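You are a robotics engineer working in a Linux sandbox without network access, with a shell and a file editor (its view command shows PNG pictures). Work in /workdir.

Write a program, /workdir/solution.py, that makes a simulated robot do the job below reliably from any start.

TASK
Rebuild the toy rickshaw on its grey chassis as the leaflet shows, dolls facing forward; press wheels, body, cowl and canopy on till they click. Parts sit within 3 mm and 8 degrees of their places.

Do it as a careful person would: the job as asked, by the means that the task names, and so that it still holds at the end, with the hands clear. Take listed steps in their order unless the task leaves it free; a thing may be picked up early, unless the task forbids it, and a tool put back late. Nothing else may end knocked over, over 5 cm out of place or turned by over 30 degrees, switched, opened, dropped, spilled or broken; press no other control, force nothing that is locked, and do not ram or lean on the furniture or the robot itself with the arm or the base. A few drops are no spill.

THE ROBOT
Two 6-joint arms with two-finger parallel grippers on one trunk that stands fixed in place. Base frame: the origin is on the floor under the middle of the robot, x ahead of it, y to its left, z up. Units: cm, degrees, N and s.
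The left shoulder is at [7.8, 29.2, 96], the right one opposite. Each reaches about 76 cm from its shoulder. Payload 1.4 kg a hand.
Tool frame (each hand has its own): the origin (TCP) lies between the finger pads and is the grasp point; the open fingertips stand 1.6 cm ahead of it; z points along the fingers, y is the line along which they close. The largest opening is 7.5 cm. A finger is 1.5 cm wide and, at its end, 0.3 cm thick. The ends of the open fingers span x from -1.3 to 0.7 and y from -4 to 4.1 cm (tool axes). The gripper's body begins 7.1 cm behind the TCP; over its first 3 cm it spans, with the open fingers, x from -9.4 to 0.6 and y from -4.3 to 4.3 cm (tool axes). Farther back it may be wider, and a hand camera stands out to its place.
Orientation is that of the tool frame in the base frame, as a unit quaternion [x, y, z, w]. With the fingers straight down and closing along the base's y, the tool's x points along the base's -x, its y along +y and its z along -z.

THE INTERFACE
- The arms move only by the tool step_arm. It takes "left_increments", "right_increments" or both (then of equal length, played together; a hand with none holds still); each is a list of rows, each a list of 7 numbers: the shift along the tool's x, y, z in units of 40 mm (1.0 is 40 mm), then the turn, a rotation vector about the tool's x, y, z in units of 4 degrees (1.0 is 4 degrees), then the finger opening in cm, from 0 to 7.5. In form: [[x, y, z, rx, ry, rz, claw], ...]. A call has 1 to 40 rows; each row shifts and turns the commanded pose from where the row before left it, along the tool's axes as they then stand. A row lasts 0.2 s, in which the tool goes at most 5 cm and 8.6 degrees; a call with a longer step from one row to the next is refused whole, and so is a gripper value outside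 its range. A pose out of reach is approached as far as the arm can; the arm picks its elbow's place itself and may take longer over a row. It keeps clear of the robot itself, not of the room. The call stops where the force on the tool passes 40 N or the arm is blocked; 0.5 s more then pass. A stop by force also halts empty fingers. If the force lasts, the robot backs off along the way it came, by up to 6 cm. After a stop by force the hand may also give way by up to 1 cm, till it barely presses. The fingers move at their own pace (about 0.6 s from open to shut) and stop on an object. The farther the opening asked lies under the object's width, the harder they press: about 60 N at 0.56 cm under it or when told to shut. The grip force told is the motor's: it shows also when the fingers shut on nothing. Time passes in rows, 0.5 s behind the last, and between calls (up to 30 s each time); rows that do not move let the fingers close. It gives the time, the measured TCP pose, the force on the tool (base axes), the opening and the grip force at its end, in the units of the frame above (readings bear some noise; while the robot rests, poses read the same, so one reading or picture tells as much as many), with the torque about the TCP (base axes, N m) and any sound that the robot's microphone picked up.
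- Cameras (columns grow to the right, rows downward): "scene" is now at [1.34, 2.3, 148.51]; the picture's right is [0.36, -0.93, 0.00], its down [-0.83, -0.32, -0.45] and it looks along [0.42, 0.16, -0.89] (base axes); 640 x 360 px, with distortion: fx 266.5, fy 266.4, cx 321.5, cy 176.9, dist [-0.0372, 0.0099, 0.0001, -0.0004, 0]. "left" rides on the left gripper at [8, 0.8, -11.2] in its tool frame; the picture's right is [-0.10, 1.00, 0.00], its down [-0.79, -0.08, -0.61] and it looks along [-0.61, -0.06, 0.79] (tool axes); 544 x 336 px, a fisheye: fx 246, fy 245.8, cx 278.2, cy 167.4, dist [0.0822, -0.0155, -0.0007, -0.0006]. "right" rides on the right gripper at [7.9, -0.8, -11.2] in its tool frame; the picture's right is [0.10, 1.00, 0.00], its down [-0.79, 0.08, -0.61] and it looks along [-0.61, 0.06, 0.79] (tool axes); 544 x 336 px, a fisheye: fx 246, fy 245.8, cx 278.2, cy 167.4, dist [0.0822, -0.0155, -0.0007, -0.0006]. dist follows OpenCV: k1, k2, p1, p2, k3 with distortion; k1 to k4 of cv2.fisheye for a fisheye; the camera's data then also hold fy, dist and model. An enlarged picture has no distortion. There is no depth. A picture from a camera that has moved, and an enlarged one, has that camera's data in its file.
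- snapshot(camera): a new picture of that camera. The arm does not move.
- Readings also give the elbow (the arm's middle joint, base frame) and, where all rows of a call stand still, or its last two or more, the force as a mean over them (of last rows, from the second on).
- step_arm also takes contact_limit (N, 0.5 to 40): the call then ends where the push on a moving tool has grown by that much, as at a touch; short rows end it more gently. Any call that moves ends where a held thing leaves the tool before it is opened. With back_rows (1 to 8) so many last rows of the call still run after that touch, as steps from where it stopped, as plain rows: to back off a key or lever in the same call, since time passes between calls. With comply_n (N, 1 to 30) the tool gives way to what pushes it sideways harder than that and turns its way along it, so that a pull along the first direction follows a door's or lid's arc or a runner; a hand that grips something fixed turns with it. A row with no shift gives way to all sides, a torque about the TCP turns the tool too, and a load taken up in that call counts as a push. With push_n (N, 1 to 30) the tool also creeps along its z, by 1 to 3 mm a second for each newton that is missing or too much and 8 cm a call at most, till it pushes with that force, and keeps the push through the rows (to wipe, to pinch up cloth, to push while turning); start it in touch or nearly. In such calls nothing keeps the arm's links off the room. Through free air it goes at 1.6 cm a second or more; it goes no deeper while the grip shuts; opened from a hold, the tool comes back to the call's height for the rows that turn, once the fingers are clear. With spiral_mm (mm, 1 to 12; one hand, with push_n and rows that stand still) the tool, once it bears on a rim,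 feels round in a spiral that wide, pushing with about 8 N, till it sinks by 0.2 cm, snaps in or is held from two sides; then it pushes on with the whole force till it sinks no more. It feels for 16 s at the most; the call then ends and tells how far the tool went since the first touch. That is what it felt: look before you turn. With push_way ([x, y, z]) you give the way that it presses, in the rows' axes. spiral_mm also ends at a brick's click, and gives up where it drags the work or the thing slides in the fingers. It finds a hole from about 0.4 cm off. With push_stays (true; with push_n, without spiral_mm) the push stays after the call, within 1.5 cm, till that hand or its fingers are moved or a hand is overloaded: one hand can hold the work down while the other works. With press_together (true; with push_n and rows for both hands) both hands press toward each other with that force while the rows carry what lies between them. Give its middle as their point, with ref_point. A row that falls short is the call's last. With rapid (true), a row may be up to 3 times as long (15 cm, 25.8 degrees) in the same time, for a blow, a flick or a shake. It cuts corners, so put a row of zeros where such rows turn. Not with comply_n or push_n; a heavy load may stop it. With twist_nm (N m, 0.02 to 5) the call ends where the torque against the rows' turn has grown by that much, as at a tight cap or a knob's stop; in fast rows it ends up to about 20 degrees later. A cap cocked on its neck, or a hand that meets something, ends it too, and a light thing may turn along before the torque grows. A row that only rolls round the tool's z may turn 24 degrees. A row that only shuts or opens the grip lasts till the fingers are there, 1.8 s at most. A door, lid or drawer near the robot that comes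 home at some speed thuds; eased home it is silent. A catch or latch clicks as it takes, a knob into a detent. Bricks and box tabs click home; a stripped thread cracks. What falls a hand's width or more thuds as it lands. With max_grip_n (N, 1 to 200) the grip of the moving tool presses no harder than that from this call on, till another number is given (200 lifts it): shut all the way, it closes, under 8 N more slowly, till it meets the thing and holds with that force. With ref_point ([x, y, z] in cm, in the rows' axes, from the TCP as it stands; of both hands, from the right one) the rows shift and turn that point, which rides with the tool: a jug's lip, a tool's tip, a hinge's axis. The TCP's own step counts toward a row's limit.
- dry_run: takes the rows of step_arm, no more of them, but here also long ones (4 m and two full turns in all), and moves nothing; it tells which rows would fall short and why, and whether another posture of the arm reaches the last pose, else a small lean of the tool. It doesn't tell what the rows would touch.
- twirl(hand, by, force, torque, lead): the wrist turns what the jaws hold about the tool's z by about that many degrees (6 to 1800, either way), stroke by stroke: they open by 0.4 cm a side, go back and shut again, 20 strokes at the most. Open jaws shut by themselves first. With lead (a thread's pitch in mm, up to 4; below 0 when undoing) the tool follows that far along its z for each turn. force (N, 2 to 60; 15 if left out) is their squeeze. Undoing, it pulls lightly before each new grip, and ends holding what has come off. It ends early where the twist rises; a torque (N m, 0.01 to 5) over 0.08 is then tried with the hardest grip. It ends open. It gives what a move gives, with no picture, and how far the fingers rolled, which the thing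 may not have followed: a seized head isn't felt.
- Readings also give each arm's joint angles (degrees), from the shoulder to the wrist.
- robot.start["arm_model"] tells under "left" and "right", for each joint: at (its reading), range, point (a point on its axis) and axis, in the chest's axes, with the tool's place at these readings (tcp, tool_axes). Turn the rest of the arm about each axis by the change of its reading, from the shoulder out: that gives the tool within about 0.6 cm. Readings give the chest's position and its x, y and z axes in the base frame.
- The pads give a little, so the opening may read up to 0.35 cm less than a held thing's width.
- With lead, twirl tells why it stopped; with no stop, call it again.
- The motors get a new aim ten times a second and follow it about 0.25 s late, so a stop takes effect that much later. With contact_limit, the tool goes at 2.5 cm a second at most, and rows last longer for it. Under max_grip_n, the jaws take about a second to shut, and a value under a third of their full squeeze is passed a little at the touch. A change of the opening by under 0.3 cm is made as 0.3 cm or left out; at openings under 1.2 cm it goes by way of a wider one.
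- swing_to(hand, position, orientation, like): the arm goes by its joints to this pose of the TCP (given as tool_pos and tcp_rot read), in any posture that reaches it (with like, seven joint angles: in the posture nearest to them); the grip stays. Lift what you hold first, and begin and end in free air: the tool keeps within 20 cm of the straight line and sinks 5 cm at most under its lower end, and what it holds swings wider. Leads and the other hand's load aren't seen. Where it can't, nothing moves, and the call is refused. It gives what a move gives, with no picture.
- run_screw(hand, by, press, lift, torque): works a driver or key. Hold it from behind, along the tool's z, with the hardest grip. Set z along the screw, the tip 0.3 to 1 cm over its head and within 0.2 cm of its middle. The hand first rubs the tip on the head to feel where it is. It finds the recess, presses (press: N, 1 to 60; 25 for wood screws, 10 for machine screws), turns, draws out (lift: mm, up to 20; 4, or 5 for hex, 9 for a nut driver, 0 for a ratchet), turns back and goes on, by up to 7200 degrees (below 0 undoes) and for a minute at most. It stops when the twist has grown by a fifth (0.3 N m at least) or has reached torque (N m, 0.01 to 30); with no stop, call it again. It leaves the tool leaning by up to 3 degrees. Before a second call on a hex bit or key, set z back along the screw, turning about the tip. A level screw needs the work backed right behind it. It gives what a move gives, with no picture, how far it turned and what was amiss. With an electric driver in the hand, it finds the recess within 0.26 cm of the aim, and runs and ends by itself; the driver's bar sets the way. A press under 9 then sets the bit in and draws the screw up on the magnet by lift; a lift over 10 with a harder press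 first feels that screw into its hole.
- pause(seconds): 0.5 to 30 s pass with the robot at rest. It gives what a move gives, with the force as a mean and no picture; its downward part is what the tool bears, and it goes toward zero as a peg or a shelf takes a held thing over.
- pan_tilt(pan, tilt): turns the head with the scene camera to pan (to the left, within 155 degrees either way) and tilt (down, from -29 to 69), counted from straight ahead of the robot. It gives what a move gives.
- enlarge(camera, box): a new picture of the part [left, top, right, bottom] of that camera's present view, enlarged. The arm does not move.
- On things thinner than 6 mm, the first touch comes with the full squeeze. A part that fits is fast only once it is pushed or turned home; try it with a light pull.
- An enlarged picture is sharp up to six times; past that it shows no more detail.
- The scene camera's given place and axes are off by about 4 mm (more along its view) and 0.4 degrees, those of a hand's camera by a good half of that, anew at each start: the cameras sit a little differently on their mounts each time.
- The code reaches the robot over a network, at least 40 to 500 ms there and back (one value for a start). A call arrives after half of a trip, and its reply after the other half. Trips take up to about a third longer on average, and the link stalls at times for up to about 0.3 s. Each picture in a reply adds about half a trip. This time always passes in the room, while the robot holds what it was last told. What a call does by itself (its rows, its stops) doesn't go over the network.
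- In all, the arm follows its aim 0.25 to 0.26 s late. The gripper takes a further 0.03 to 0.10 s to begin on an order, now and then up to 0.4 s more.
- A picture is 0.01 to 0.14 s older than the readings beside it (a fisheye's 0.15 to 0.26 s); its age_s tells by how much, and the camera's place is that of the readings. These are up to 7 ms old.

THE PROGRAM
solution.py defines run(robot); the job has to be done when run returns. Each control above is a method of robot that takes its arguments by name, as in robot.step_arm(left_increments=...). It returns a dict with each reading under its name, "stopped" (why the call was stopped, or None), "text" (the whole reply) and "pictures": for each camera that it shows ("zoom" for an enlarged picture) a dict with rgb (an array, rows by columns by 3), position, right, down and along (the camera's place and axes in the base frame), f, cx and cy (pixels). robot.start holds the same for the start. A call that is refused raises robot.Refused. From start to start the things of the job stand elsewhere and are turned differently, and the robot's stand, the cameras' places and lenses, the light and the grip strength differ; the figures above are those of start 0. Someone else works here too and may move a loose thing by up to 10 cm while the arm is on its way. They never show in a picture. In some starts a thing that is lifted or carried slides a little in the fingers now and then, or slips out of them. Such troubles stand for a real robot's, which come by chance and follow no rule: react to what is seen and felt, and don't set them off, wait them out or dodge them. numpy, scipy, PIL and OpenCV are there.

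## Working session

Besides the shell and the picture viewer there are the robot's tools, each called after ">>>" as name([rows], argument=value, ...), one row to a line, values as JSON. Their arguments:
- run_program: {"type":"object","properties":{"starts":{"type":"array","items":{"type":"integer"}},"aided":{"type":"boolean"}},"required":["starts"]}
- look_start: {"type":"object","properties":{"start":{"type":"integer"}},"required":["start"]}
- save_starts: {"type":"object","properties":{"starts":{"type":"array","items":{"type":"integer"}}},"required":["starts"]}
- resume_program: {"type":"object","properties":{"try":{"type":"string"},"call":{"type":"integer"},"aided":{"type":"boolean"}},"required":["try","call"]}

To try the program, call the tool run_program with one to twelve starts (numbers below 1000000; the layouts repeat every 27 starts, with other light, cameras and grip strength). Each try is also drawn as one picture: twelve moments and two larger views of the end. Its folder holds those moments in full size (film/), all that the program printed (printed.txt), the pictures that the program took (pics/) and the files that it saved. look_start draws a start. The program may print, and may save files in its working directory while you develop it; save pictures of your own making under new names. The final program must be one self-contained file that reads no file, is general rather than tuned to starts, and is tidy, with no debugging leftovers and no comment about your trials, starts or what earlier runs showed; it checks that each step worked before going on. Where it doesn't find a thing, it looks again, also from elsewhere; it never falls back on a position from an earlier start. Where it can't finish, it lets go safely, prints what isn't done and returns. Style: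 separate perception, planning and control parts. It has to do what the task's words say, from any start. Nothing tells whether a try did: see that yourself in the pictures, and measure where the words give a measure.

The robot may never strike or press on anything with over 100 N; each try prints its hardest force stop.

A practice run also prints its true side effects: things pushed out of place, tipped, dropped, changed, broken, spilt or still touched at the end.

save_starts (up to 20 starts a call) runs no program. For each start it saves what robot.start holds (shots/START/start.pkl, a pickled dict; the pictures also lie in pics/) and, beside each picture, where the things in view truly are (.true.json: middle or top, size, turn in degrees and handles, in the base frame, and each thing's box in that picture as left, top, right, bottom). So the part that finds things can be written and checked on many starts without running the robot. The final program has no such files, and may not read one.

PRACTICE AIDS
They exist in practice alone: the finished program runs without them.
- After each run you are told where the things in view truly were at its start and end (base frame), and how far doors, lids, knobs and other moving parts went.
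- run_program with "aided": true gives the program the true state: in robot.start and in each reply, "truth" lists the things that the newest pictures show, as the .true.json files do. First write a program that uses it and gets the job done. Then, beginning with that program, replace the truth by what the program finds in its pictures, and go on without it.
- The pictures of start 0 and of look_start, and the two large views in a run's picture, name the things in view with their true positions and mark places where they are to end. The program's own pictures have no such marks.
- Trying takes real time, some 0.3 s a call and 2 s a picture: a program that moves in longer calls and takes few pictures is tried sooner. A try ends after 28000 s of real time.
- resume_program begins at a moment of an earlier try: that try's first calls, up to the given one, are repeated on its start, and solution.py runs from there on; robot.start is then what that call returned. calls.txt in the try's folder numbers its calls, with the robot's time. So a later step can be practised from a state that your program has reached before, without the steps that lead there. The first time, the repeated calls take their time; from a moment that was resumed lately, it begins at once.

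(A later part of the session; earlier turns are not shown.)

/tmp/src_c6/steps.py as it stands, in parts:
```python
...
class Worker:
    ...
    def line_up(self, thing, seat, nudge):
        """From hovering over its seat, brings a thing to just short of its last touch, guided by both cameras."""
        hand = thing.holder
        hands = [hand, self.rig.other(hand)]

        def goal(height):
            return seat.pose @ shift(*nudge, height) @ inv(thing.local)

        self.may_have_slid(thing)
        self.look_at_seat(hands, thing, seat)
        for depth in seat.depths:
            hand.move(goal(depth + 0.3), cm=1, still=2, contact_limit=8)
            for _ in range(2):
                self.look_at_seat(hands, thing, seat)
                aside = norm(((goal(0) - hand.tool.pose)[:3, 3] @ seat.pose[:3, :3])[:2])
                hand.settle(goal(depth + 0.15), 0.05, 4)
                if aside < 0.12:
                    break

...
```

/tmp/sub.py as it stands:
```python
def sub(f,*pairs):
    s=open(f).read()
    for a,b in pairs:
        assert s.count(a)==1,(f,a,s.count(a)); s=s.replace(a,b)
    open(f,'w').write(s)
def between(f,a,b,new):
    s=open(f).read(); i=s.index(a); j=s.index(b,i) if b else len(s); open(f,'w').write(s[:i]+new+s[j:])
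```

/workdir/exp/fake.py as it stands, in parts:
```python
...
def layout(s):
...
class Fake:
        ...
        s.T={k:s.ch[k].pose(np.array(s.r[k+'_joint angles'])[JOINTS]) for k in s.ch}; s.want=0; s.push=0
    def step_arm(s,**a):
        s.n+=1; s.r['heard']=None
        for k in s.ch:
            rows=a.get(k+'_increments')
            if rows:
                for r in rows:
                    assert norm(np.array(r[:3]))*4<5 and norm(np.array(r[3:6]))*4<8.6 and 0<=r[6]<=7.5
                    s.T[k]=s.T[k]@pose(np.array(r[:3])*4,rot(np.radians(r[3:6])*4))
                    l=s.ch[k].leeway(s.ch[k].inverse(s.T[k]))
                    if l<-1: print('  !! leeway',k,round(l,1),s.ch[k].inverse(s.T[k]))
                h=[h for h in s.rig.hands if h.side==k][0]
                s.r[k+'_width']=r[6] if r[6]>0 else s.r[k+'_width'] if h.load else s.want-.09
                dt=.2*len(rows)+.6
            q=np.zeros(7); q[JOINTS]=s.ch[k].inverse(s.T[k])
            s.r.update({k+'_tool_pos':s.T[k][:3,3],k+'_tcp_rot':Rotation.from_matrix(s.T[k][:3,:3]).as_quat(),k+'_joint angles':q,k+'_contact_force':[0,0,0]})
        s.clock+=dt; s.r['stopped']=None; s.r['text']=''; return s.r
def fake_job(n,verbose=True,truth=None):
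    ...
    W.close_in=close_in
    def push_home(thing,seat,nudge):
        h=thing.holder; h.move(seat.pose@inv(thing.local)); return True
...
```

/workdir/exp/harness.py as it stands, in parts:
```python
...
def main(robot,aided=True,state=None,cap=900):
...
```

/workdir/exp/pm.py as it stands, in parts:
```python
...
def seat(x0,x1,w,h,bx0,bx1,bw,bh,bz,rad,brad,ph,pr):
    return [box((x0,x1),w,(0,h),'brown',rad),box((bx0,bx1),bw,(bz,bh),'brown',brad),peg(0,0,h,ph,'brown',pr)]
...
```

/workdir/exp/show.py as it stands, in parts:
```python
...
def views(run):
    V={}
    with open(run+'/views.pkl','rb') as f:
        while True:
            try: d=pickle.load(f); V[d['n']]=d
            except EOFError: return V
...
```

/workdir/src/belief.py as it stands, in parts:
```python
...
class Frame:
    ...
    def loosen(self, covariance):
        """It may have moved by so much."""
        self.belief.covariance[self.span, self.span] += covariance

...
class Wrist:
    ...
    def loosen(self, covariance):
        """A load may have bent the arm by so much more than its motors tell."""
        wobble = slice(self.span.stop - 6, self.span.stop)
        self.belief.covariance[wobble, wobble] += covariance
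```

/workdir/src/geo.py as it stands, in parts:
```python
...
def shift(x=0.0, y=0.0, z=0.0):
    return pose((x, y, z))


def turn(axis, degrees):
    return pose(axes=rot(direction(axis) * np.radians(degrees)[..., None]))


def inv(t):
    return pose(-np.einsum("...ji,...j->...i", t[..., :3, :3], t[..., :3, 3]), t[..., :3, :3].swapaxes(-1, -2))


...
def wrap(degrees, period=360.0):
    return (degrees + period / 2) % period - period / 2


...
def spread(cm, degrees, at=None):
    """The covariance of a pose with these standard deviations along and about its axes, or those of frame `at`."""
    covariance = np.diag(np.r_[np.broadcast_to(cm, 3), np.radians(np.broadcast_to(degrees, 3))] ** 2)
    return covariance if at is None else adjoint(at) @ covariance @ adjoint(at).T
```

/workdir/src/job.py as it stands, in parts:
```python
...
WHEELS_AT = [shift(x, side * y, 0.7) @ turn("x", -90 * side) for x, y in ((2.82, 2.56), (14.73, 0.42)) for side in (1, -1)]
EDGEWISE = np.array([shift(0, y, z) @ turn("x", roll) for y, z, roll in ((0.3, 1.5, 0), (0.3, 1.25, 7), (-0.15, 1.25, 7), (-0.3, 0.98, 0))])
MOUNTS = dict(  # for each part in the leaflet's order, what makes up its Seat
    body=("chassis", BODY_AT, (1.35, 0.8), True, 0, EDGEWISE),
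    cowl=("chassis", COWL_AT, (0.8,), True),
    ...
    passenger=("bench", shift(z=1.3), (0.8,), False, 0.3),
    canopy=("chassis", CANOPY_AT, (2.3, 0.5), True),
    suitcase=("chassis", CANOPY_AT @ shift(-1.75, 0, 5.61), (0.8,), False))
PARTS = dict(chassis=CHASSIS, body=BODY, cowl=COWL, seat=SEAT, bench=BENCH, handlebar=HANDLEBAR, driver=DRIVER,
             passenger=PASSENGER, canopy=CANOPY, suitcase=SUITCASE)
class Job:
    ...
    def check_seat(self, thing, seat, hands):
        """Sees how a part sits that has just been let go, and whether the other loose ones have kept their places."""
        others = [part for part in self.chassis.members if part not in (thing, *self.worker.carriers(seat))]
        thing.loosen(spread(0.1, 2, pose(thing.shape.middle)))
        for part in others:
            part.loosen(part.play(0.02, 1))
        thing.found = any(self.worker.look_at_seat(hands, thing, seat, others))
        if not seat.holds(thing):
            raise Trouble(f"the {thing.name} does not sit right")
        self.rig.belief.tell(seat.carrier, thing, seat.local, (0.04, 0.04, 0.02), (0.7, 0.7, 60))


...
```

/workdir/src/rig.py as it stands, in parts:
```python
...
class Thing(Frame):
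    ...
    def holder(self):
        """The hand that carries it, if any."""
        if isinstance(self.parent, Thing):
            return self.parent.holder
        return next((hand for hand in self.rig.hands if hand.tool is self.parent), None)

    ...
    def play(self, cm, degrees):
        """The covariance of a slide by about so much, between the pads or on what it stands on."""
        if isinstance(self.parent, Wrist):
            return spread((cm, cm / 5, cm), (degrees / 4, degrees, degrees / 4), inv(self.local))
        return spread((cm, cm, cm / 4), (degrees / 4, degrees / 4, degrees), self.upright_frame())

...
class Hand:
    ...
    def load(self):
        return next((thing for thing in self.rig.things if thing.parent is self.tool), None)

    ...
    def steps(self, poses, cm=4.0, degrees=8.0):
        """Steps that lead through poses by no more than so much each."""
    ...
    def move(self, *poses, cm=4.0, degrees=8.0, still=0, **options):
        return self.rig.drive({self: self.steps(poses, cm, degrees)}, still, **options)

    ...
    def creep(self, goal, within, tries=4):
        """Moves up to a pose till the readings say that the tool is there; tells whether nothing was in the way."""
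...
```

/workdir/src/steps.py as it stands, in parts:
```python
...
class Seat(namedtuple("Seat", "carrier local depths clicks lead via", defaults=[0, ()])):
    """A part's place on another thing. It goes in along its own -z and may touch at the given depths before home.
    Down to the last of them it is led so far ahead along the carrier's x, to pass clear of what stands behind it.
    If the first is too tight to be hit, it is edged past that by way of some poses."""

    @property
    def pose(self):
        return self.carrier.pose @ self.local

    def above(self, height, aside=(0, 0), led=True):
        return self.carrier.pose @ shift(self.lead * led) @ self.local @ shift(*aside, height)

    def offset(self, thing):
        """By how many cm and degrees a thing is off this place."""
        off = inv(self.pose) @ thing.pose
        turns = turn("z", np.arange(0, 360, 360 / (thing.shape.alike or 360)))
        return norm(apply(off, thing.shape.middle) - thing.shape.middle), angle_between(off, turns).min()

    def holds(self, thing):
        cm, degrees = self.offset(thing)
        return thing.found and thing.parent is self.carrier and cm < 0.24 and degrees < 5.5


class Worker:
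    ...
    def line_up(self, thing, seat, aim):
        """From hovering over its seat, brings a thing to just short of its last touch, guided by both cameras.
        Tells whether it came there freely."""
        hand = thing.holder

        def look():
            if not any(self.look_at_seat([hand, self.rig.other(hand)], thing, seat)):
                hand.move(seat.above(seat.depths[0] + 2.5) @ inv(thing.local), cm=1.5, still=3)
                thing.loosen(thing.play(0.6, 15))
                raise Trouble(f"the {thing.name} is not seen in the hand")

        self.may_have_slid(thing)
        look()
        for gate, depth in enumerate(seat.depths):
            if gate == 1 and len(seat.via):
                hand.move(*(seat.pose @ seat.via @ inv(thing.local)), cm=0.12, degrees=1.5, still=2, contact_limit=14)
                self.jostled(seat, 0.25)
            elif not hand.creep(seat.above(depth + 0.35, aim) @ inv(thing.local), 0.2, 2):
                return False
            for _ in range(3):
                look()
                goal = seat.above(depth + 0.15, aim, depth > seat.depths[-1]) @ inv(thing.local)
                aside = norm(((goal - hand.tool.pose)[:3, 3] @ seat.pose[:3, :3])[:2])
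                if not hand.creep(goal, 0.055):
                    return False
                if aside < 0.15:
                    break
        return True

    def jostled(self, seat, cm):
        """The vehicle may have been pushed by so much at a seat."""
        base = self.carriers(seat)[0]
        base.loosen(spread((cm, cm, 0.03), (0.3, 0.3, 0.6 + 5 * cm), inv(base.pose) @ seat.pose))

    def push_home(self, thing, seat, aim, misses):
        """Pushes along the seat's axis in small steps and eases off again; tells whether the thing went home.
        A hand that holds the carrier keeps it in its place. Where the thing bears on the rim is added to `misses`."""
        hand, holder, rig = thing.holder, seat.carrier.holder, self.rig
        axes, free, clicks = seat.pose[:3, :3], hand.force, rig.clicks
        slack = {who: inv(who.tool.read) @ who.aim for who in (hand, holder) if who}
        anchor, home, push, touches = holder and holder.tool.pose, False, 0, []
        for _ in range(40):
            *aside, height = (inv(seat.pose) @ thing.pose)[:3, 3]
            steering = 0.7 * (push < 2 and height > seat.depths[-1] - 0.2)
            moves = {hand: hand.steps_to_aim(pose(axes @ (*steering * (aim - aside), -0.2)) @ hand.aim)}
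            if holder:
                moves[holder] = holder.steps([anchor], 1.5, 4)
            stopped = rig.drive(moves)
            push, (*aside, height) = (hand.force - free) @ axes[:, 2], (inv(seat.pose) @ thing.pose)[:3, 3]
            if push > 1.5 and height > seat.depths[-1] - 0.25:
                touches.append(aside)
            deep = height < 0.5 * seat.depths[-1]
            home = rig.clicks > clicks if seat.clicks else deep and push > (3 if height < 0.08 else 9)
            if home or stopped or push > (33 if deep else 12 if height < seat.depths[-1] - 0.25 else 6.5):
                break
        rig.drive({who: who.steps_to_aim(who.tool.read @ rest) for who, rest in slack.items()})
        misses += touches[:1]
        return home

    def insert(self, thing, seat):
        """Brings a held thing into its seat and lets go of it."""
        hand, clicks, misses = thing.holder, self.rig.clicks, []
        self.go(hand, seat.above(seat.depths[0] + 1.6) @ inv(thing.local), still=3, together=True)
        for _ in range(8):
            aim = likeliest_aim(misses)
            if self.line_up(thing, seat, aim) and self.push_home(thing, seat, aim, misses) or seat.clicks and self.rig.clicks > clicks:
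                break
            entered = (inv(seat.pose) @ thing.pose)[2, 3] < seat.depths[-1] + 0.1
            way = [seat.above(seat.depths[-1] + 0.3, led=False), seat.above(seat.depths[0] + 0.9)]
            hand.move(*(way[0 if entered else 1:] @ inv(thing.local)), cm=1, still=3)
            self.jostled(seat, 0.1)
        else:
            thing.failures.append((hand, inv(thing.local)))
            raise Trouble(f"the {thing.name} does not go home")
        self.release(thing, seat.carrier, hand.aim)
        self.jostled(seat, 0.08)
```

```bash
cd /workdir; grep -v "PAUSE\|STOP\|see \|grip\|^       " runs/031_start13/log.txt | cut -c1-200 | sed 's/  */ /g' | head -90
```

```text
CHECKPOINT mount_the_body call 733 clock 688.5 cpu 1
 view 736 right True [ 32.99 -22.53 82.46]
 push 758 body off [-0.01 -0.02 0.88 -0.08 -0.02 0.08]
 SOUND 770 snap
 pushed 771 True
 SEATED 774 body seen [ 0.1 0.07 -0.06 -0.6 -0.31 -0.03] truth ([40.8, 3.8, 78.8], 140.0, 1) ([37.6, 6.4, 76.0], 141.0, 0) rel [3.62 0. 2.2 ]
CHECKPOINT mount_the_cowl call 774 clock 739.6 cpu 8
 take 774 cowl right w 5.0 at [-0.46 0. 0.73] z [-0.16 0. -0.99] x [-0.99 0. 0.16] 
 SHORT 789 out of reach, approached as far as the arm can: row 11 (row 11: the arm would meet the other arm; short by 1.6 cm and 6.0 degrees)
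 SHORT 790 out of reach, approached as far as the arm can: row 1 (row 1: the arm would meet the other arm; short by 3.7 cm and 0.0 degrees)
 SHORT 791 out of reach, approached as far as the arm can: row 6 (row 6: the arm would meet the other arm; short by 0.4 cm and 3.0 degrees)
 view 792 left True [46.09 20.82 97.97]
 push 803 cowl off [-0. 0.1 0.96 -0.25 -0.15 -0.29]
 SOUND 818 snap
 pushed 819 True
 SEATED 822 cowl seen [-0.41 0.07 -0.08 -0.1 1.85 0.12] truth ([33.2, 10.0, 78.9], 140.0, 1) ([37.5, 6.4, 76.0], 141.0, 0) rel [11.87 -0.07 2.56]
CHECKPOINT mount_the_seat call 822 clock 811.0 cpu 14
 take 822 seat right w 2.98 at [-0.25 0. 0.95] z [-0.31 0. -0.95] x [ 0.95 0. -0.31] 
 SHORT 834 out of reach, approached as far as the arm can: row 23 (row 23: the arm would meet the other arm; short by 0.7 cm and 3.0 degrees)
 view 835 left True [30.67 28.08 92.74]
 push 846 seat off [ 0.02 -0.04 0.94 -0.17 -0.04 0.12]
 pushed 853 True
 SEATED 858 seat seen [ 0.01 0.01 0.01 -0.04 0.27 0.28] truth ([36.7, 7.0, 77.8], 141.0, 0) ([37.6, 6.3, 76.0], 140.0, 0) rel [8.89 0.04 1.2 ]
CHECKPOINT mount_the_bench call 858 clock 861.4 cpu 18
 take 858 bench left w 4.1 at [-1.55 0. 2.74] z [-0.16 0. -0.99] x [ 0.99 0. -0.16] 
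 view 873 right True [ 29.1 -18.47 88.83]
 push 895 bench off [-0.02 -0.05 0.73 -0.36 -0.05 0.08]
 pushed 900 True
 SEATED 905 bench seen [ 0.01 -0.03 -0. -0.18 0.32 -0.02] truth ([42.0, 2.8, 79.1], 140.0, 0) ([37.6, 6.3, 76.0], 141.0, 0) rel [ 2.37 -0.06 2.08]
CHECKPOINT mount_the_handlebar call 905 clock 918.6 cpu 22
 take 905 handlebar right w 3.4 at [0.12 0. 0.57] z [ 0. 0. -1.] x [1. 0. 0.] 
 view 919 left True [34.3 29.64 84.01]
 push 930 handlebar off [ 0.08 -0. 1.23 -0.12 -0.24 0.04]
 pushed 936 False
 push 946 handlebar off [-0.16 0.01 1. 0.15 -0.21 0.09]
 pushed 951 False
 push 961 handlebar off [-0. -0.07 1.09 0.1 -0.21 0.19]
 pushed 965 False
 push 975 handlebar off [-0.04 0.16 1.08 -0.09 -0.08 0.05]
 pushed 980 False
 push 991 handlebar off [ 0.1 0.04 0.99 0.46 -0.03 0.05]
 pushed 999 True
 SEATED 1004 handlebar seen [ 0. -0. 0.02 0.32 -0.27 -0.48] truth ([34.9, 8.6, 79.3], 140.0, 0) ([37.6, 6.4, 76.0], 140.0, 0) rel [11.09 0.05 3.85]
CHECKPOINT mount_the_driver call 1004 clock 1027.1 cpu 35
 take 1004 driver right w 1.78 at [ 0.33 -0.19 1.06] z [ 0.39 -0.23 -0.89] x [-0.77 0.45 -0.45] 
 view 1018 left True [36.15 33.65 84.57]
 push 1033 driver off [-0.03 -0.01 0.97 -0.26 -0.09 0.19]
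 pushed 1041 True
 SEATED 1046 driver seen [-0.01 -0. -0. -0.09 -0.16 -1.64] truth ([36.6, 7.1, 80.2], 139.0, 0) ([37.6, 6.4, 76.0], 140.0, 0) rel [8.83 0.11 3.16]
CHECKPOINT mount_the_passenger call 1046 clock 1081.7 cpu 41
 take 1046 passenger left w 1.78 at [-0.05 0. 0.89] z [-0.45 0. -0.89] x [ 0.89 -0. -0.45] 
 view 1060 right True [ 31.5 -14.68 88.42]
 push 1075 passenger off [ 0.03 -0.01 0.96 -0.05 -0.02 -0.06]
 pushed 1083 True
 SEATED 1088 passenger seen [-0.06 -0.01 -0.01 0. -0.56 1.03] truth ([41.8, 2.9, 80.4], 140.0, 0) ([37.8, 6.4, 76.0], 139.0, 0) rel [2.29 0.02 3.36]
CHECKPOINT mount_the_canopy call 1088 clock 1139.9 cpu 46
 take 1088 canopy right w 5.65 at [-3.45 0. 2.65] z [ 0. 0. -1.] x [-1. 0. 0.] 
 view 1099 left True [50.96 18.09 93.04]
 push 1116 canopy off [-0. 0.04 0.59 0.12 0.08 0.05]
 pushed 1122 False
 push 1136 canopy off [-0.03 -0.03 0.58 -0.08 0.02 -0.03]
 pushed 1140 False
 push 1161 canopy off [ 0.17 -0.1 0.6 -0.1 -0.29 -0.19]
 pushed 1166 False
 push 1183 canopy off [-0.09 0.11 0.59 -0.04 -0.07 -0. ]
 pushed 1186 False
 push 1209 canopy off [ 0.2 -0.07 0.78 -0.18 0.26 0.18]
 pushed 1214 False
 push 1232 canopy off [ 0.08 -0.18 0.69 0.02 -0.04 -0.21]
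 pushed 1236 False
 push 1258 canopy off [-0.1 0.2 0.69 -0.14 -0.11 0.02]
 pushed 1264 False
 push 1279 canopy off [ 0.25 -0.03 0.59 0.2 0.08 0.06]
 pushed 1300 False
PRINT 1301 Trying to mount the canopy: the canopy does not go home
CHECKPOINT mount_the_canopy call 1301 clock 1397.8 cpu 97
 view 1303 left True [51.27 17.97 92.76]
 push 1320 canopy off [ 0.05 0.01 0.5 0.01 -0.17 0.11]
 SOUND 1331 snap
 pushed 1332 True
 SEATED 1335 canopy seen [-0.12 0.09 0.04 -0.32 0.33 -0.03] truth ([38.8, 5.3, 82.9], 139.0, 1) ([38.0, 6.3, 76.0], 139.0, 0) rel [6.36 0.23 4.7 ]
CHECKPOINT mount_the_suitcase call 1335 clock 1437.2 cpu 105
 take 1335 suitcase right w 3.8 at [0. 0.35 0.65] z [ 0. 0.31 -0.95] x [ 0. -0.95 -0.31] 
 view 1345 left True [39.93 18.57 95.82]
 push 1360 suitcase off [ 0.01 0.01 0.98 0.1 -0. -0.09]
 pushed 1368 True
 SEATED 1373 suitcase seen [-0.01 0. 0. 0.05 0.03 -0.12] truth ([40.2, 4.2, 85.3], -41.0, 0) ([37.9, 6.2, 76.0], 139.0, 0) rel [4.56 0. 9.49]
PRINT 1375 The rickshaw is built.
END 1375 1493.7 113
```

```bash
cd /workdir
cat > /tmp/t.py <<'E'
import sys; sys.path.insert(0,'/workdir/exp')
from show import *
run='/workdir/runs/031_start13'; V=views(run); last=None
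for n,d in V.items():
    T={t['name']:t for t in d['truth']}; c=T.get('rickshaw chassis')
    if n>995 and c:
        s=[(k[:6],int(wrap(T[k]['yaw']-c['yaw'])),T[k]['tilt']) for k in('handlebar','driver doll','passenger doll') if k in T]
        if last is None or s[0][0]=='handle' and abs(s[0][1]-last)>1: print(n,s); last=s[0][1]
E
python /tmp/t.py; awk '/CHECKPOINT mount_the_canopy/{f=1} /CHECKPOINT mount_the_suitcase/{f=0} f' runs/031_start13/log.txt | grep -v "PAUSE\|see " | cut -c1-120 | sed 's/  */ /g' | sed -n '4,24p;58,110p'
```

```text
1003 [('handle', 0, 0), ('passen', 133, 0)]
1087 [('handle', 13, 0), ('driver', -2, 0), ('passen', 1, 0)]
 view 1099 left True [50.96 18.09 93.04]
 push 1116 canopy off [-0. 0.04 0.59 0.12 0.08 0.05]
 1117 [0.01 0.04 0.55 0.01 0.04 0.1 ] F [0.72 1.02 1.79]
 1118 [-0.04 0.05 0.5 0.08 0.18 -0.01] F [-0.34 0.12 3.2 ]
 1119 [-0.04 0.04 0.47 0.18 0.22 -0.07] F [-0.35 3.66 2.48]
 1120 [-0.04 0.05 0.42 0.18 0.22 -0.07] F [0.68 2.33 5.38]
 1121 [-0.04 0.05 0.4 0.18 0.22 -0.02] F [0.45 1.88 9.29]
 1122 [-0.08 -0.03 0.47 0.14 0.32 -0.12] F [-0.18 4.19 -1.33]
 pushed 1122 False
 push 1136 canopy off [-0.03 -0.03 0.58 -0.08 0.02 -0.03]
 1137 [-0.02 -0.02 0.5 -0.02 0.18 0.1 ] F [ 0.51 -0.88 2.8 ]
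 1138 [-0.06 -0.02 0.46 -0.06 0.29 -0.02] F [ 0.74 -0.68 3.7 ]
 1139 [-0.14 0.01 0.39 -0.14 0.5 0. ] F [0.66 0.05 7.6 ]
 1140 [-0.12 -0.04 0.51 -0.25 0.46 0.08] F [ 0.16 2.11 -0.71]
 pushed 1140 False
 push 1161 canopy off [ 0.17 -0.1 0.6 -0.1 -0.29 -0.19]
 1162 [ 0.02 -0.03 0.52 -0.21 -0.34 -0.19] F [-0.17 0.94 4.2 ]
 1163 [ 0.01 -0.03 0.46 -0.21 -0.34 -0.19] F [0.02 4.61 0.79]
 1164 [ 0.01 -0.03 0.44 -0.21 -0.34 -0.19] F [-0.48 3.31 5.39]
 1165 [ 0.01 -0.03 0.39 -0.21 -0.34 -0.19] F [1.61 1.58 8.91]
 1166 [-0.2 0.03 0.53 -0.2 -0.34 -0.08] F [-0.65 1.68 0.39]
 1285 [ 0. 0.02 0.18 -0.2 0.79 0.11] F [ 1.73 -0.01 11.02]
 1286 [ 0.02 -0.02 0.14 -0.3 0.75 0.11] F [ 1.39 0.37 12.62]
 1287 [-0.01 0. 0.11 -0.46 0.81 0.08] F [ 2.88 0.31 12.23]
 1288 [-0.03 0.03 0.05 -0.33 1.11 0.05] F [ 2.3 1.42 15.83]
 1289 [-0.03 0.06 -0.03 -0.33 1.11 0.07] F [ 3.36 1.19 20.84]
 1290 [-0.02 0.08 -0.06 -0.33 1.11 0.05] F [ 1.46 0.64 21.72]
 1291 [-0.03 0.16 -0.14 -0.22 1.15 0.06] F [ 2.62 1.25 24.03]
 1292 [-0.03 0.18 -0.19 -0.22 1.15 0.07] F [ 2.17 1.78 24.42]
 1293 [-0.04 0.31 -0.27 -0.12 1.19 0.07] F [ 3.07 2.55 25.63]
 1294 [-0.08 0.31 -0.33 -0.05 1.34 0.06] F [ 2.88 2.28 27.63]
 1295 [-0.05 0.35 -0.44 0.1 1.27 0.12] F [ 2.43 2.04 28.43]
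 1296 [-0.1 0.42 -0.67 0.16 1.42 0.09] F [ 3.13 1.98 29.13]
 1297 [-0.12 0.46 -0.86 0.23 1.57 0.06] F [ 3.65 1.79 31.54]
 1298 [-0.14 0.46 -0.89 0.18 1.68 0.06] F [ 4.35 1.73 32.35]
 1299 [-0.18 0.46 -0.91 0.25 1.83 0.06] F [ 4.63 1.85 33.45]
 1300 [-0.22 0.04 0.07 -1.31 2.34 0.15] F [ 0.38 -0.11 10.6 ]
 pushed 1300 False
PRINT 1301 Trying to mount the canopy: the canopy does not go home
CHECKPOINT mount_the_canopy call 1301 clock 1397.8 cpu 97
 view 1303 left True [51.27 17.97 92.76]
 push 1320 canopy off [ 0.05 0.01 0.5 0.01 -0.17 0.11]
 1321 [ 0.03 -0.01 0.43 -0.14 -0.1 0.08] F [1.11 0.68 1.31]
 1322 [-0.04 0.02 0.28 -0.22 0.11 0.17] F [-0.22 -1.61 1. ]
 1323 [-0.03 0.04 0.16 -0.33 0.07 0.13] F [-1.3 -0.67 3.89]
 1324 [-0.03 0.03 0.15 -0.33 0.07 0.1 ] F [-0.29 0.95 2.6 ]
 1325 [-0.03 0.04 0.08 -0.33 0.07 0.06] F [-0.17 1.72 4.1 ]
 1326 [ 0.01 0.08 0.04 -0.29 -0.03 0.15] F [-0.26 0.23 8.2 ]
 1327 [-0.04 0.11 -0.01 -0.22 0.11 0.08] F [-0.8 -1.64 10.89]
 1328 [-0.03 0.1 -0.1 -0.33 0.07 0.12] F [-0.13 -0.28 12.5 ]
 1329 [-0.04 0.12 -0.19 -0.23 0.11 0.11] F [-0.34 3.71 12.3 ]
 1330 [-0.04 0.12 -0.22 -0.23 0.11 0.06] F [ 0.51 0.94 17.1 ]
 SOUND 1331 snap
 1331 [-0.08 0.11 -0.27 -0.27 0.22 -0.03] F [ 0.29 0.39 19.9 ]
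 1332 [-0.12 0.09 0.05 -0.32 0.33 -0.03] F [ 0.01 3.9 -2.1 ]
 pushed 1332 True
 grip 1334 right 6.71 -> 6.7 0.0 [-0.3 0.4 0.3]
 SEATED 1335 canopy seen [-0.12 0.09 0.04 -0.32 0.33 -0.03] truth ([38.8, 5.3, 82.9], 139.0, 1) ([38.0, 6.3, 76.0], 
```

```bash
cd /workdir; grep "see 11[01][0-9]" runs/031_start13/log.txt | cut -c1-120 | sed 's/  */ /g' | tail -8
```

```text
 see 1106 r chassis ag 0.70 0.87 0.89 ext 27 sur 0.8 [ 0.05 -0.05 0.03 -0.07 -0.22 0. ]
 see 1106 r canopy ag 0.91 ext 29 sur 0.9 [-0. -0. 0. -0.01 0.13 -0.01]
 see 1107 l chassis ag 0.75 0.75 0.76 ext 75 sur 0.9 [-0. 0.01 -0.01 -0.09 0.04 0. ]
 see 1107 l canopy ag 0.62 0.66 0.66 ext 42 sur 2.3 [ 0.02 -0.04 -0.07 -0. -0.19 0.13]
 see 1111 r chassis ag 0.86 ext 31 sur 0.8 [ 0.03 -0.03 0.01 -0.02 -0.07 -0.06]
 see 1111 r canopy ag 0.92 ext 26 sur 0.8 [-0. -0. 0. 0. 0.07 -0.01]
 see 1112 l chassis ag 0.76 0.78 0.78 ext 65 sur 0.6 [-0. 0. -0.01 -0.05 0.01 0.02]
 see 1112 l canopy ag 0.71 0.74 0.75 ext 36 sur 2.3 [ 0.02 0. 0.02 -0.12 -0.09 0.18]
```

```bash
cd /workdir; awk '/CHECKPOINT mount_the_canopy/{f=1} /CHECKPOINT mount_the_suitcase/{f=0} f' runs/031_start13/log.txt | grep -A3 "push 1[12][0-9][0-9]" | grep -v "PAUSE\|see \|--" | cut -c1-120 | sed 's/  */ /g' | sed -n '13,32p'; grep "see 12[67][0-9]\|see 130[0-9]" runs/031_start13/log.txt | cut -c1-24 | sort -u | awk '{printf $2$3" "}'; K=1.0 C=3 python exp/show.py 031_13 1111 1112 1112r 2>&1 | tail -3
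```

```text
 push 1183 canopy off [-0.09 0.11 0.59 -0.04 -0.07 -0. ]
 1184 [-0.12 -0.01 0.56 -0.19 -0. -0.04] F [-0.44 1.6 -0.3 ]
 1185 [-0.16 -0.02 0.46 -0.23 0.11 -0.05] F [ 0.77 -0.14 6.9 ]
 1186 [-0.15 -0.11 0.52 0.03 0.08 -0.03] F [-0.57 1.75 0.3 ]
 push 1209 canopy off [ 0.2 -0.07 0.78 -0.18 0.26 0.18]
 1210 [ 0.16 -0.09 0.7 -0.18 0.26 0.18] F [ 0.67 -0.48 0.01]
 1211 [ 0.12 0.11 0.42 -0.07 0.31 0.19] F [ 0.38 -1.87 2.61]
 1212 [ 0.13 0.12 0.42 -0.1 0.05 0.18] F [ 1.29 -2.66 3.92]
 push 1232 canopy off [ 0.08 -0.18 0.69 0.02 -0.04 -0.21]
 1233 [ 0.06 -0.14 0.53 -0.13 0.03 -0.22] F [-0.32 -4.16 4. ]
 1234 [ 0.09 -0.12 0.45 -0.03 0.08 -0.22] F [ 0.16 -2.57 5.21]
 1235 [ 0.08 -0.11 0.39 0.08 0.12 -0.18] F [ 0.66 -1.47 7.11]
 push 1258 canopy off [-0.1 0.2 0.69 -0.14 -0.11 0.02]
 1259 [-0.09 0.15 0.55 -0.14 -0.11 0.02] F [ 0.73 1. -0.99]
 1260 [-0.11 0.16 0.4 -0.29 -0.04 0.01] F [-0.63 0.4 3.29]
 1261 [-0.08 0.16 0.39 -0.14 -0.11 0.06] F [-0.44 1.74 2.5 ]
 push 1279 canopy off [ 0.25 -0.03 0.59 0.2 0.08 0.06]
 1280 [ 0.28 -0.13 0.53 -0.01 -0. -0.01] F [-0.19 0.87 -1.9 ]
 1281 [ 0.21 -0.07 0.37 -0.1 0.21 0.11] F [ 0.69 -0.7 2.81]
 1282 [ 0.13 -0.01 0.3 -0.18 0.43 0.08] F [0.61 0.16 4.21]
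1266r 1266r 1267l 1267l 1269r 1269r 1270l 1270l 1274r 1274r 1275l 1275l 1304l 1304l 1304l 1304l 1304l 1304l 1306r 1306r 1307l 1307l 
```

View /tmp/a.png

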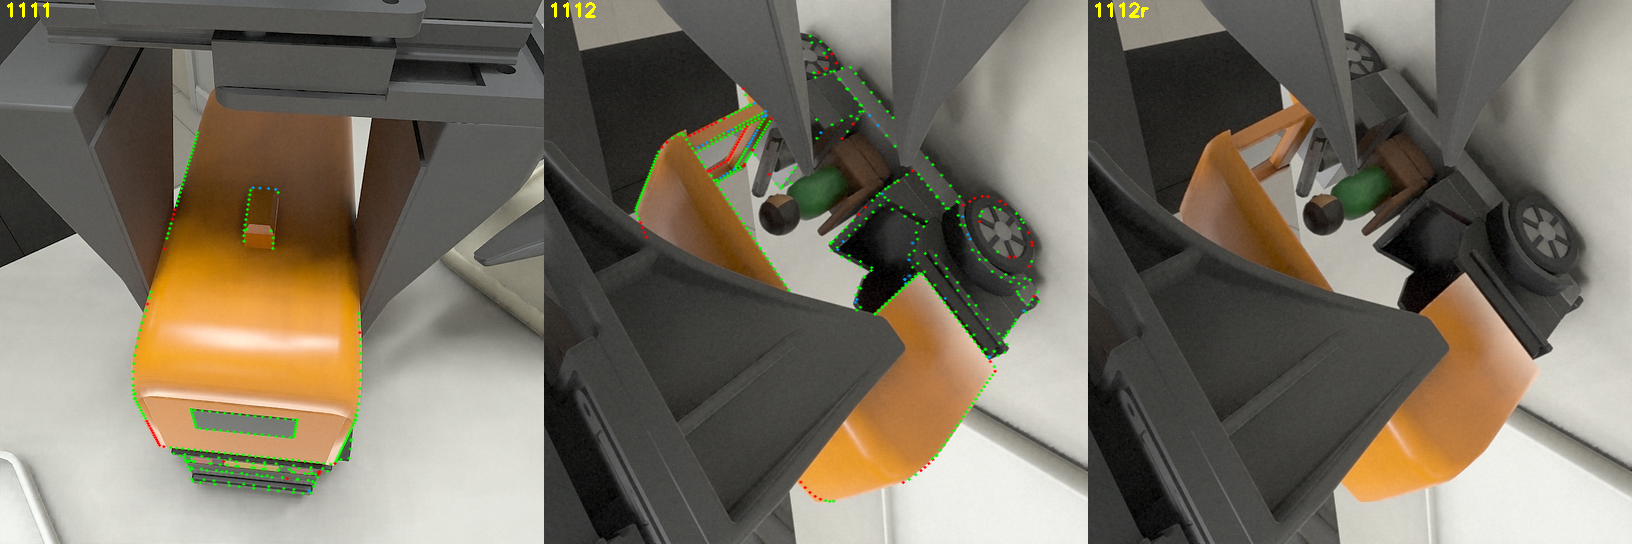

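```bash
cd /workdir; python - <<'E'
exec(open('/tmp/sub.py').read())
sub('src/steps.py',
('If the first is too tight to be hit, it is edged past that by way of some poses.','Where the fit is too tight to be hit, it is edged in to the last depth by way of some poses.'),
('''            if gate == 1 and len(seat.via):
                hand.move(*(seat.pose @ seat.via @ inv(thing.local)), cm=0.12, degrees=1.5, still=2, contact_limit=14)
                self.jostled(seat, 0.25)
            elif not hand.creep(seat.above(depth + 0.35, aim) @ inv(thing.local), 0.2, 2):
                return False
''','''            edgewise = len(seat.via) and depth == seat.depths[-1]
            if not (self.edge_in(thing, seat) if edgewise else hand.creep(seat.above(depth + 0.35, aim) @ inv(thing.local), 0.2, 2)):
                return False
'''),
('for gate, depth in enumerate(seat.depths):','for depth in seat.depths:'),
('''    def jostled(self''','''    def edge_in(self, thing, seat):
        """Lets one side of a part in first and leans it on the vehicle, which gives way, till the other side follows."""
        hand, free = thing.holder, thing.holder.force
        stopped = hand.move(*(seat.pose @ seat.via @ inv(thing.local)), cm=0.12, degrees=1.5, still=2, contact_limit=14)
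        self.jostled(seat, 0.25)
        return not stopped and (hand.force - free)[2] < 4.5

    def jostled(self'''),
('deep = height < 0.5 * seat.depths[-1]','deep = height < max(0.3, 0.5 * seat.depths[-1])'),
('''            way = [seat.above(seat.depths[-1] + 0.3, led=False), seat.above(seat.depths[0] + 0.9)]
            hand.move(*(way[0 if entered else 1:] @ inv(thing.local)), cm=1, still=3)
''','''            way = [shift(z=0) @ seat.above(seat.depths[-1] + 0.6, led=False), seat.above(seat.depths[0] + 0.9)]
            hand.move(*(way[0 if entered else 1:] @ inv(thing.local)), cm=1, still=3)
'''.replace('shift(z=0) @ ','')))
between('src/job.py','EDGEWISE =','MOUNTS = dict','''BODY_VIA, CANOPY_VIA = (np.array([shift(x, y, z) @ turn("x", roll) for x, y, z, roll in way]) for way in (
    [(0, 0.3, 1.5, 0), (0, 0.3, 1.25, 7), (0, -0.15, 1.25, 7), (0, -0.3, 0.98, 0)],
    [(-0.25, -0.22, 0.85, 0), (-0.25, -0.22, 0.53, 6), (-0.25, 0.15, 0.53, 6), (-0.25, 0.3, 0.27, 0), (0.12, 0.3, 0.27, 0)]))
''')
sub('src/job.py',('True, 0, EDGEWISE)','True, 0, BODY_VIA)'),('(2.3, 0.5), True)','(2.3, 0.65, 0.12), True, -0.25, CANOPY_VIA)'),
('''            part.loosen(part.play(0.02, 1))
''','''            part.loosen(spread(0.02, (0.5, 0.5, 7 if part.name in SPINNERS else 1)))
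'''),
('''PARTS = dict(''','''SPINNERS = "handlebar", "driver", "passenger"
PARTS = dict('''))
E
sed -i 's/def push_home(thing,seat,nudge)/def push_home(thing,seat,*a)/; s/    def step_arm(s,\*\*a):/    def pause(s,**a): return s.r\n    def step_arm(s,**a):/' exp/fake.py
cat > solution.py <<'E'
import sys; sys.path.insert(0,'/workdir/exp'); import harness
def run(robot): harness.main(robot,state='/workdir/runs/031_start13/state_1088.pkl',cap=1500)
E
OMP_NUM_THREADS=1 python exp/fake.py q 13 2>&1 | tail -3 | cut -c1-300
```

```text
The rickshaw is built.
13 [37.  6.] -40 mem 224 cpu 33 sim 451 calls 247 pics 153 tR:chassis tL:wheel tL:wheel pR:chassis tR:chassis tL:wheel tL:wheel pR:chassis tL:body tR:cowl tR:seat tL:bench tR:handlebar tR:driver pR:driver tL:driver tL:passenger tR:canopy tR:suitcase 
```

```bash
cd /workdir; python - <<'E'
import cv2,numpy as np
ims=[cv2.imread(f'shots/{s}/pics/000_{c}.png') for s in (0,3,12) for c in ('left','right')]
ims=[i[::-1,::-1] for i in ims]
sc=[cv2.resize(cv2.imread(f'shots/{s}/pics/000_scene.png'),(544,336)) for s in (0,3,12)]
cv2.imwrite('/tmp/a.png',np.vstack([np.hstack([ims[2*i],ims[2*i+1],sc[i]]) for i in range(3)]))
E
cat > /tmp/t.py <<'E'
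import sys; sys.path.insert(0,'/workdir/exp')
from fake import *
for s in range(17):
    T=layout(s); g=lambda n:[t for t in T if t['name']==n]
    f=lambda n:(lambda t:f"({t[0]['centre'][0]:.0f},{t[0]['centre'][1]:.0f}|{t[0]['yaw']:.0f}"+(f" t{t[0]['tilt']}" if t[0]['tilt']>3 else '')+")" if t else '-')(g(n))
    st=pickle.load(open(f'/workdir/shots/{s}/start.pkl','rb'))
    print(s,'cream',f('cream parts tray'),'white',f('white parts tray'),'ch',f('rickshaw chassis'),'drv',f('driver doll'),'hb',f('handlebar'),'su',f('toy suitcase'),'can',f('rickshaw canopy'),'lf',f('rickshaw leaflet'),'cam',np.round(st['pictures']['scene']['position']))
E
python /tmp/t.py
```

```text
0 cream (44,48|-82) white (44,-11|-91) ch (34,15|-17) drv (34,-23|77) hb (52,-6|-90 t90) su (43,-23|90) can (49,-17|-91) lf - cam [  1.   2. 149.]
1 cream (56,30|-72) white (52,-26|-93) ch (43,1|-69) drv (52,-26|43) hb (66,-20|-92 t90) su (44,-32|169) can (57,-32|-93) lf - cam [-38.  28. 227.]
2 cream (51,49|-93) white (47,-8|-91) ch (54,17|-177) drv (55,-4|-3) hb (61,-10|164) su (41,-18|-91) can (49,-13|102) lf - cam [-80.  34. 216.]
3 cream (59,40|-92) white (57,-19|-93) ch (49,15|33) drv (72,-21|-57) hb (66,-26|50) su (49,-17|-18) can (48,-31|-106) lf - cam [  1.  54. 221.]
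4 cream (46,47|-80) white (43,-12|-90) ch (50,14|122) drv (58,-13|25) hb (40,-23|132) su (36,-9|-23) can (48,-15|81) lf - cam [-89.  29. 216.]
5 cream (56,44|-71) white (55,-11|-84) ch (50,12|16) drv (46,-20|-172) hb (51,-24|-2 t90) su (46,-15|147) can (56,-13|-81) lf - cam [-28.  39. 233.]
6 cream (46,41|-90) white (43,-18|-89) ch (34,15|35) drv (41,-18|-134) hb (56,-26|-90 t90) su (34,-30|-92) can (47,-19|90) lf (67,-12|-91) cam [-125. -187.  214.]
7 cream (51,36|-94) white (49,-22|-93) ch (39,6|8) drv (39,-23|-106) hb (44,-36|-55) su (42,-28|96) can (53,-24|58) lf - cam [ -79. -194.  190.]
8 cream (50,44|-93) white (49,-13|-92) ch (51,20|38) drv (45,-18|96) hb (41,-13|-177) su (41,-26|-28) can (54,-19|-92) lf - cam [-102.   54.  231.]
9 cream (49,37|-102) white (48,-20|-91) ch (50,14|5) drv (42,-18|46) hb (40,-33|109) su (44,-27|-46) can (54,-35|-107) lf - cam [-35.  39. 227.]
10 cream (49,34|-89) white (48,-23|-85) ch (55,7|-76) drv (47,-20|-64) hb (38,-25|-130) su (47,-26|-63) can (56,-38|-75) lf - cam [  2.   1. 149.]
11 cream (46,35|-81) white (42,-20|-93) ch (49,6|-26) drv (34,-24|-76) hb (57,-30|20) su (37,-32|-151) can (46,-26|-93) lf - cam [-112. -199.  219.]
12 cream (51,40|-95) white (48,-16|-90) ch (53,9|92) drv (46,-15|38) hb (57,-12|94) su (40,-30|-178) can (52,-32|-125) lf - cam [-99.  59. 155.]
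13 cream (49,34|-87) white (47,-21|-89) ch (42,6|-96) drv (60,-21|38) hb (45,-16|158) su (42,-31|-89) can (53,-30|4) lf - cam [-70.  50. 192.]
14 cream (51,32|-85) white (48,-28|-99) ch (41,2|-96) drv (46,-32|-9) hb (57,-29|101 t90) su (44,-36|-156) can (52,-35|-99) lf - cam [ -7.  51. 217.]
15 cream (56,45|-81) white (52,-14|-92) ch (50,18|-14) drv (61,-10|57) hb (45,-21|-61) su (50,-22|-119) can (57,-20|88) lf - cam [-68.  55. 198.]
16 cream (44,34|-98) white (43,-19|-88) ch (48,7|69) drv (36,-19|73) hb (51,-13|-87 t90) su (42,-32|-161) can (48,-25|-88) lf (67,-16|-86) cam [-127.   50.  207.]
```

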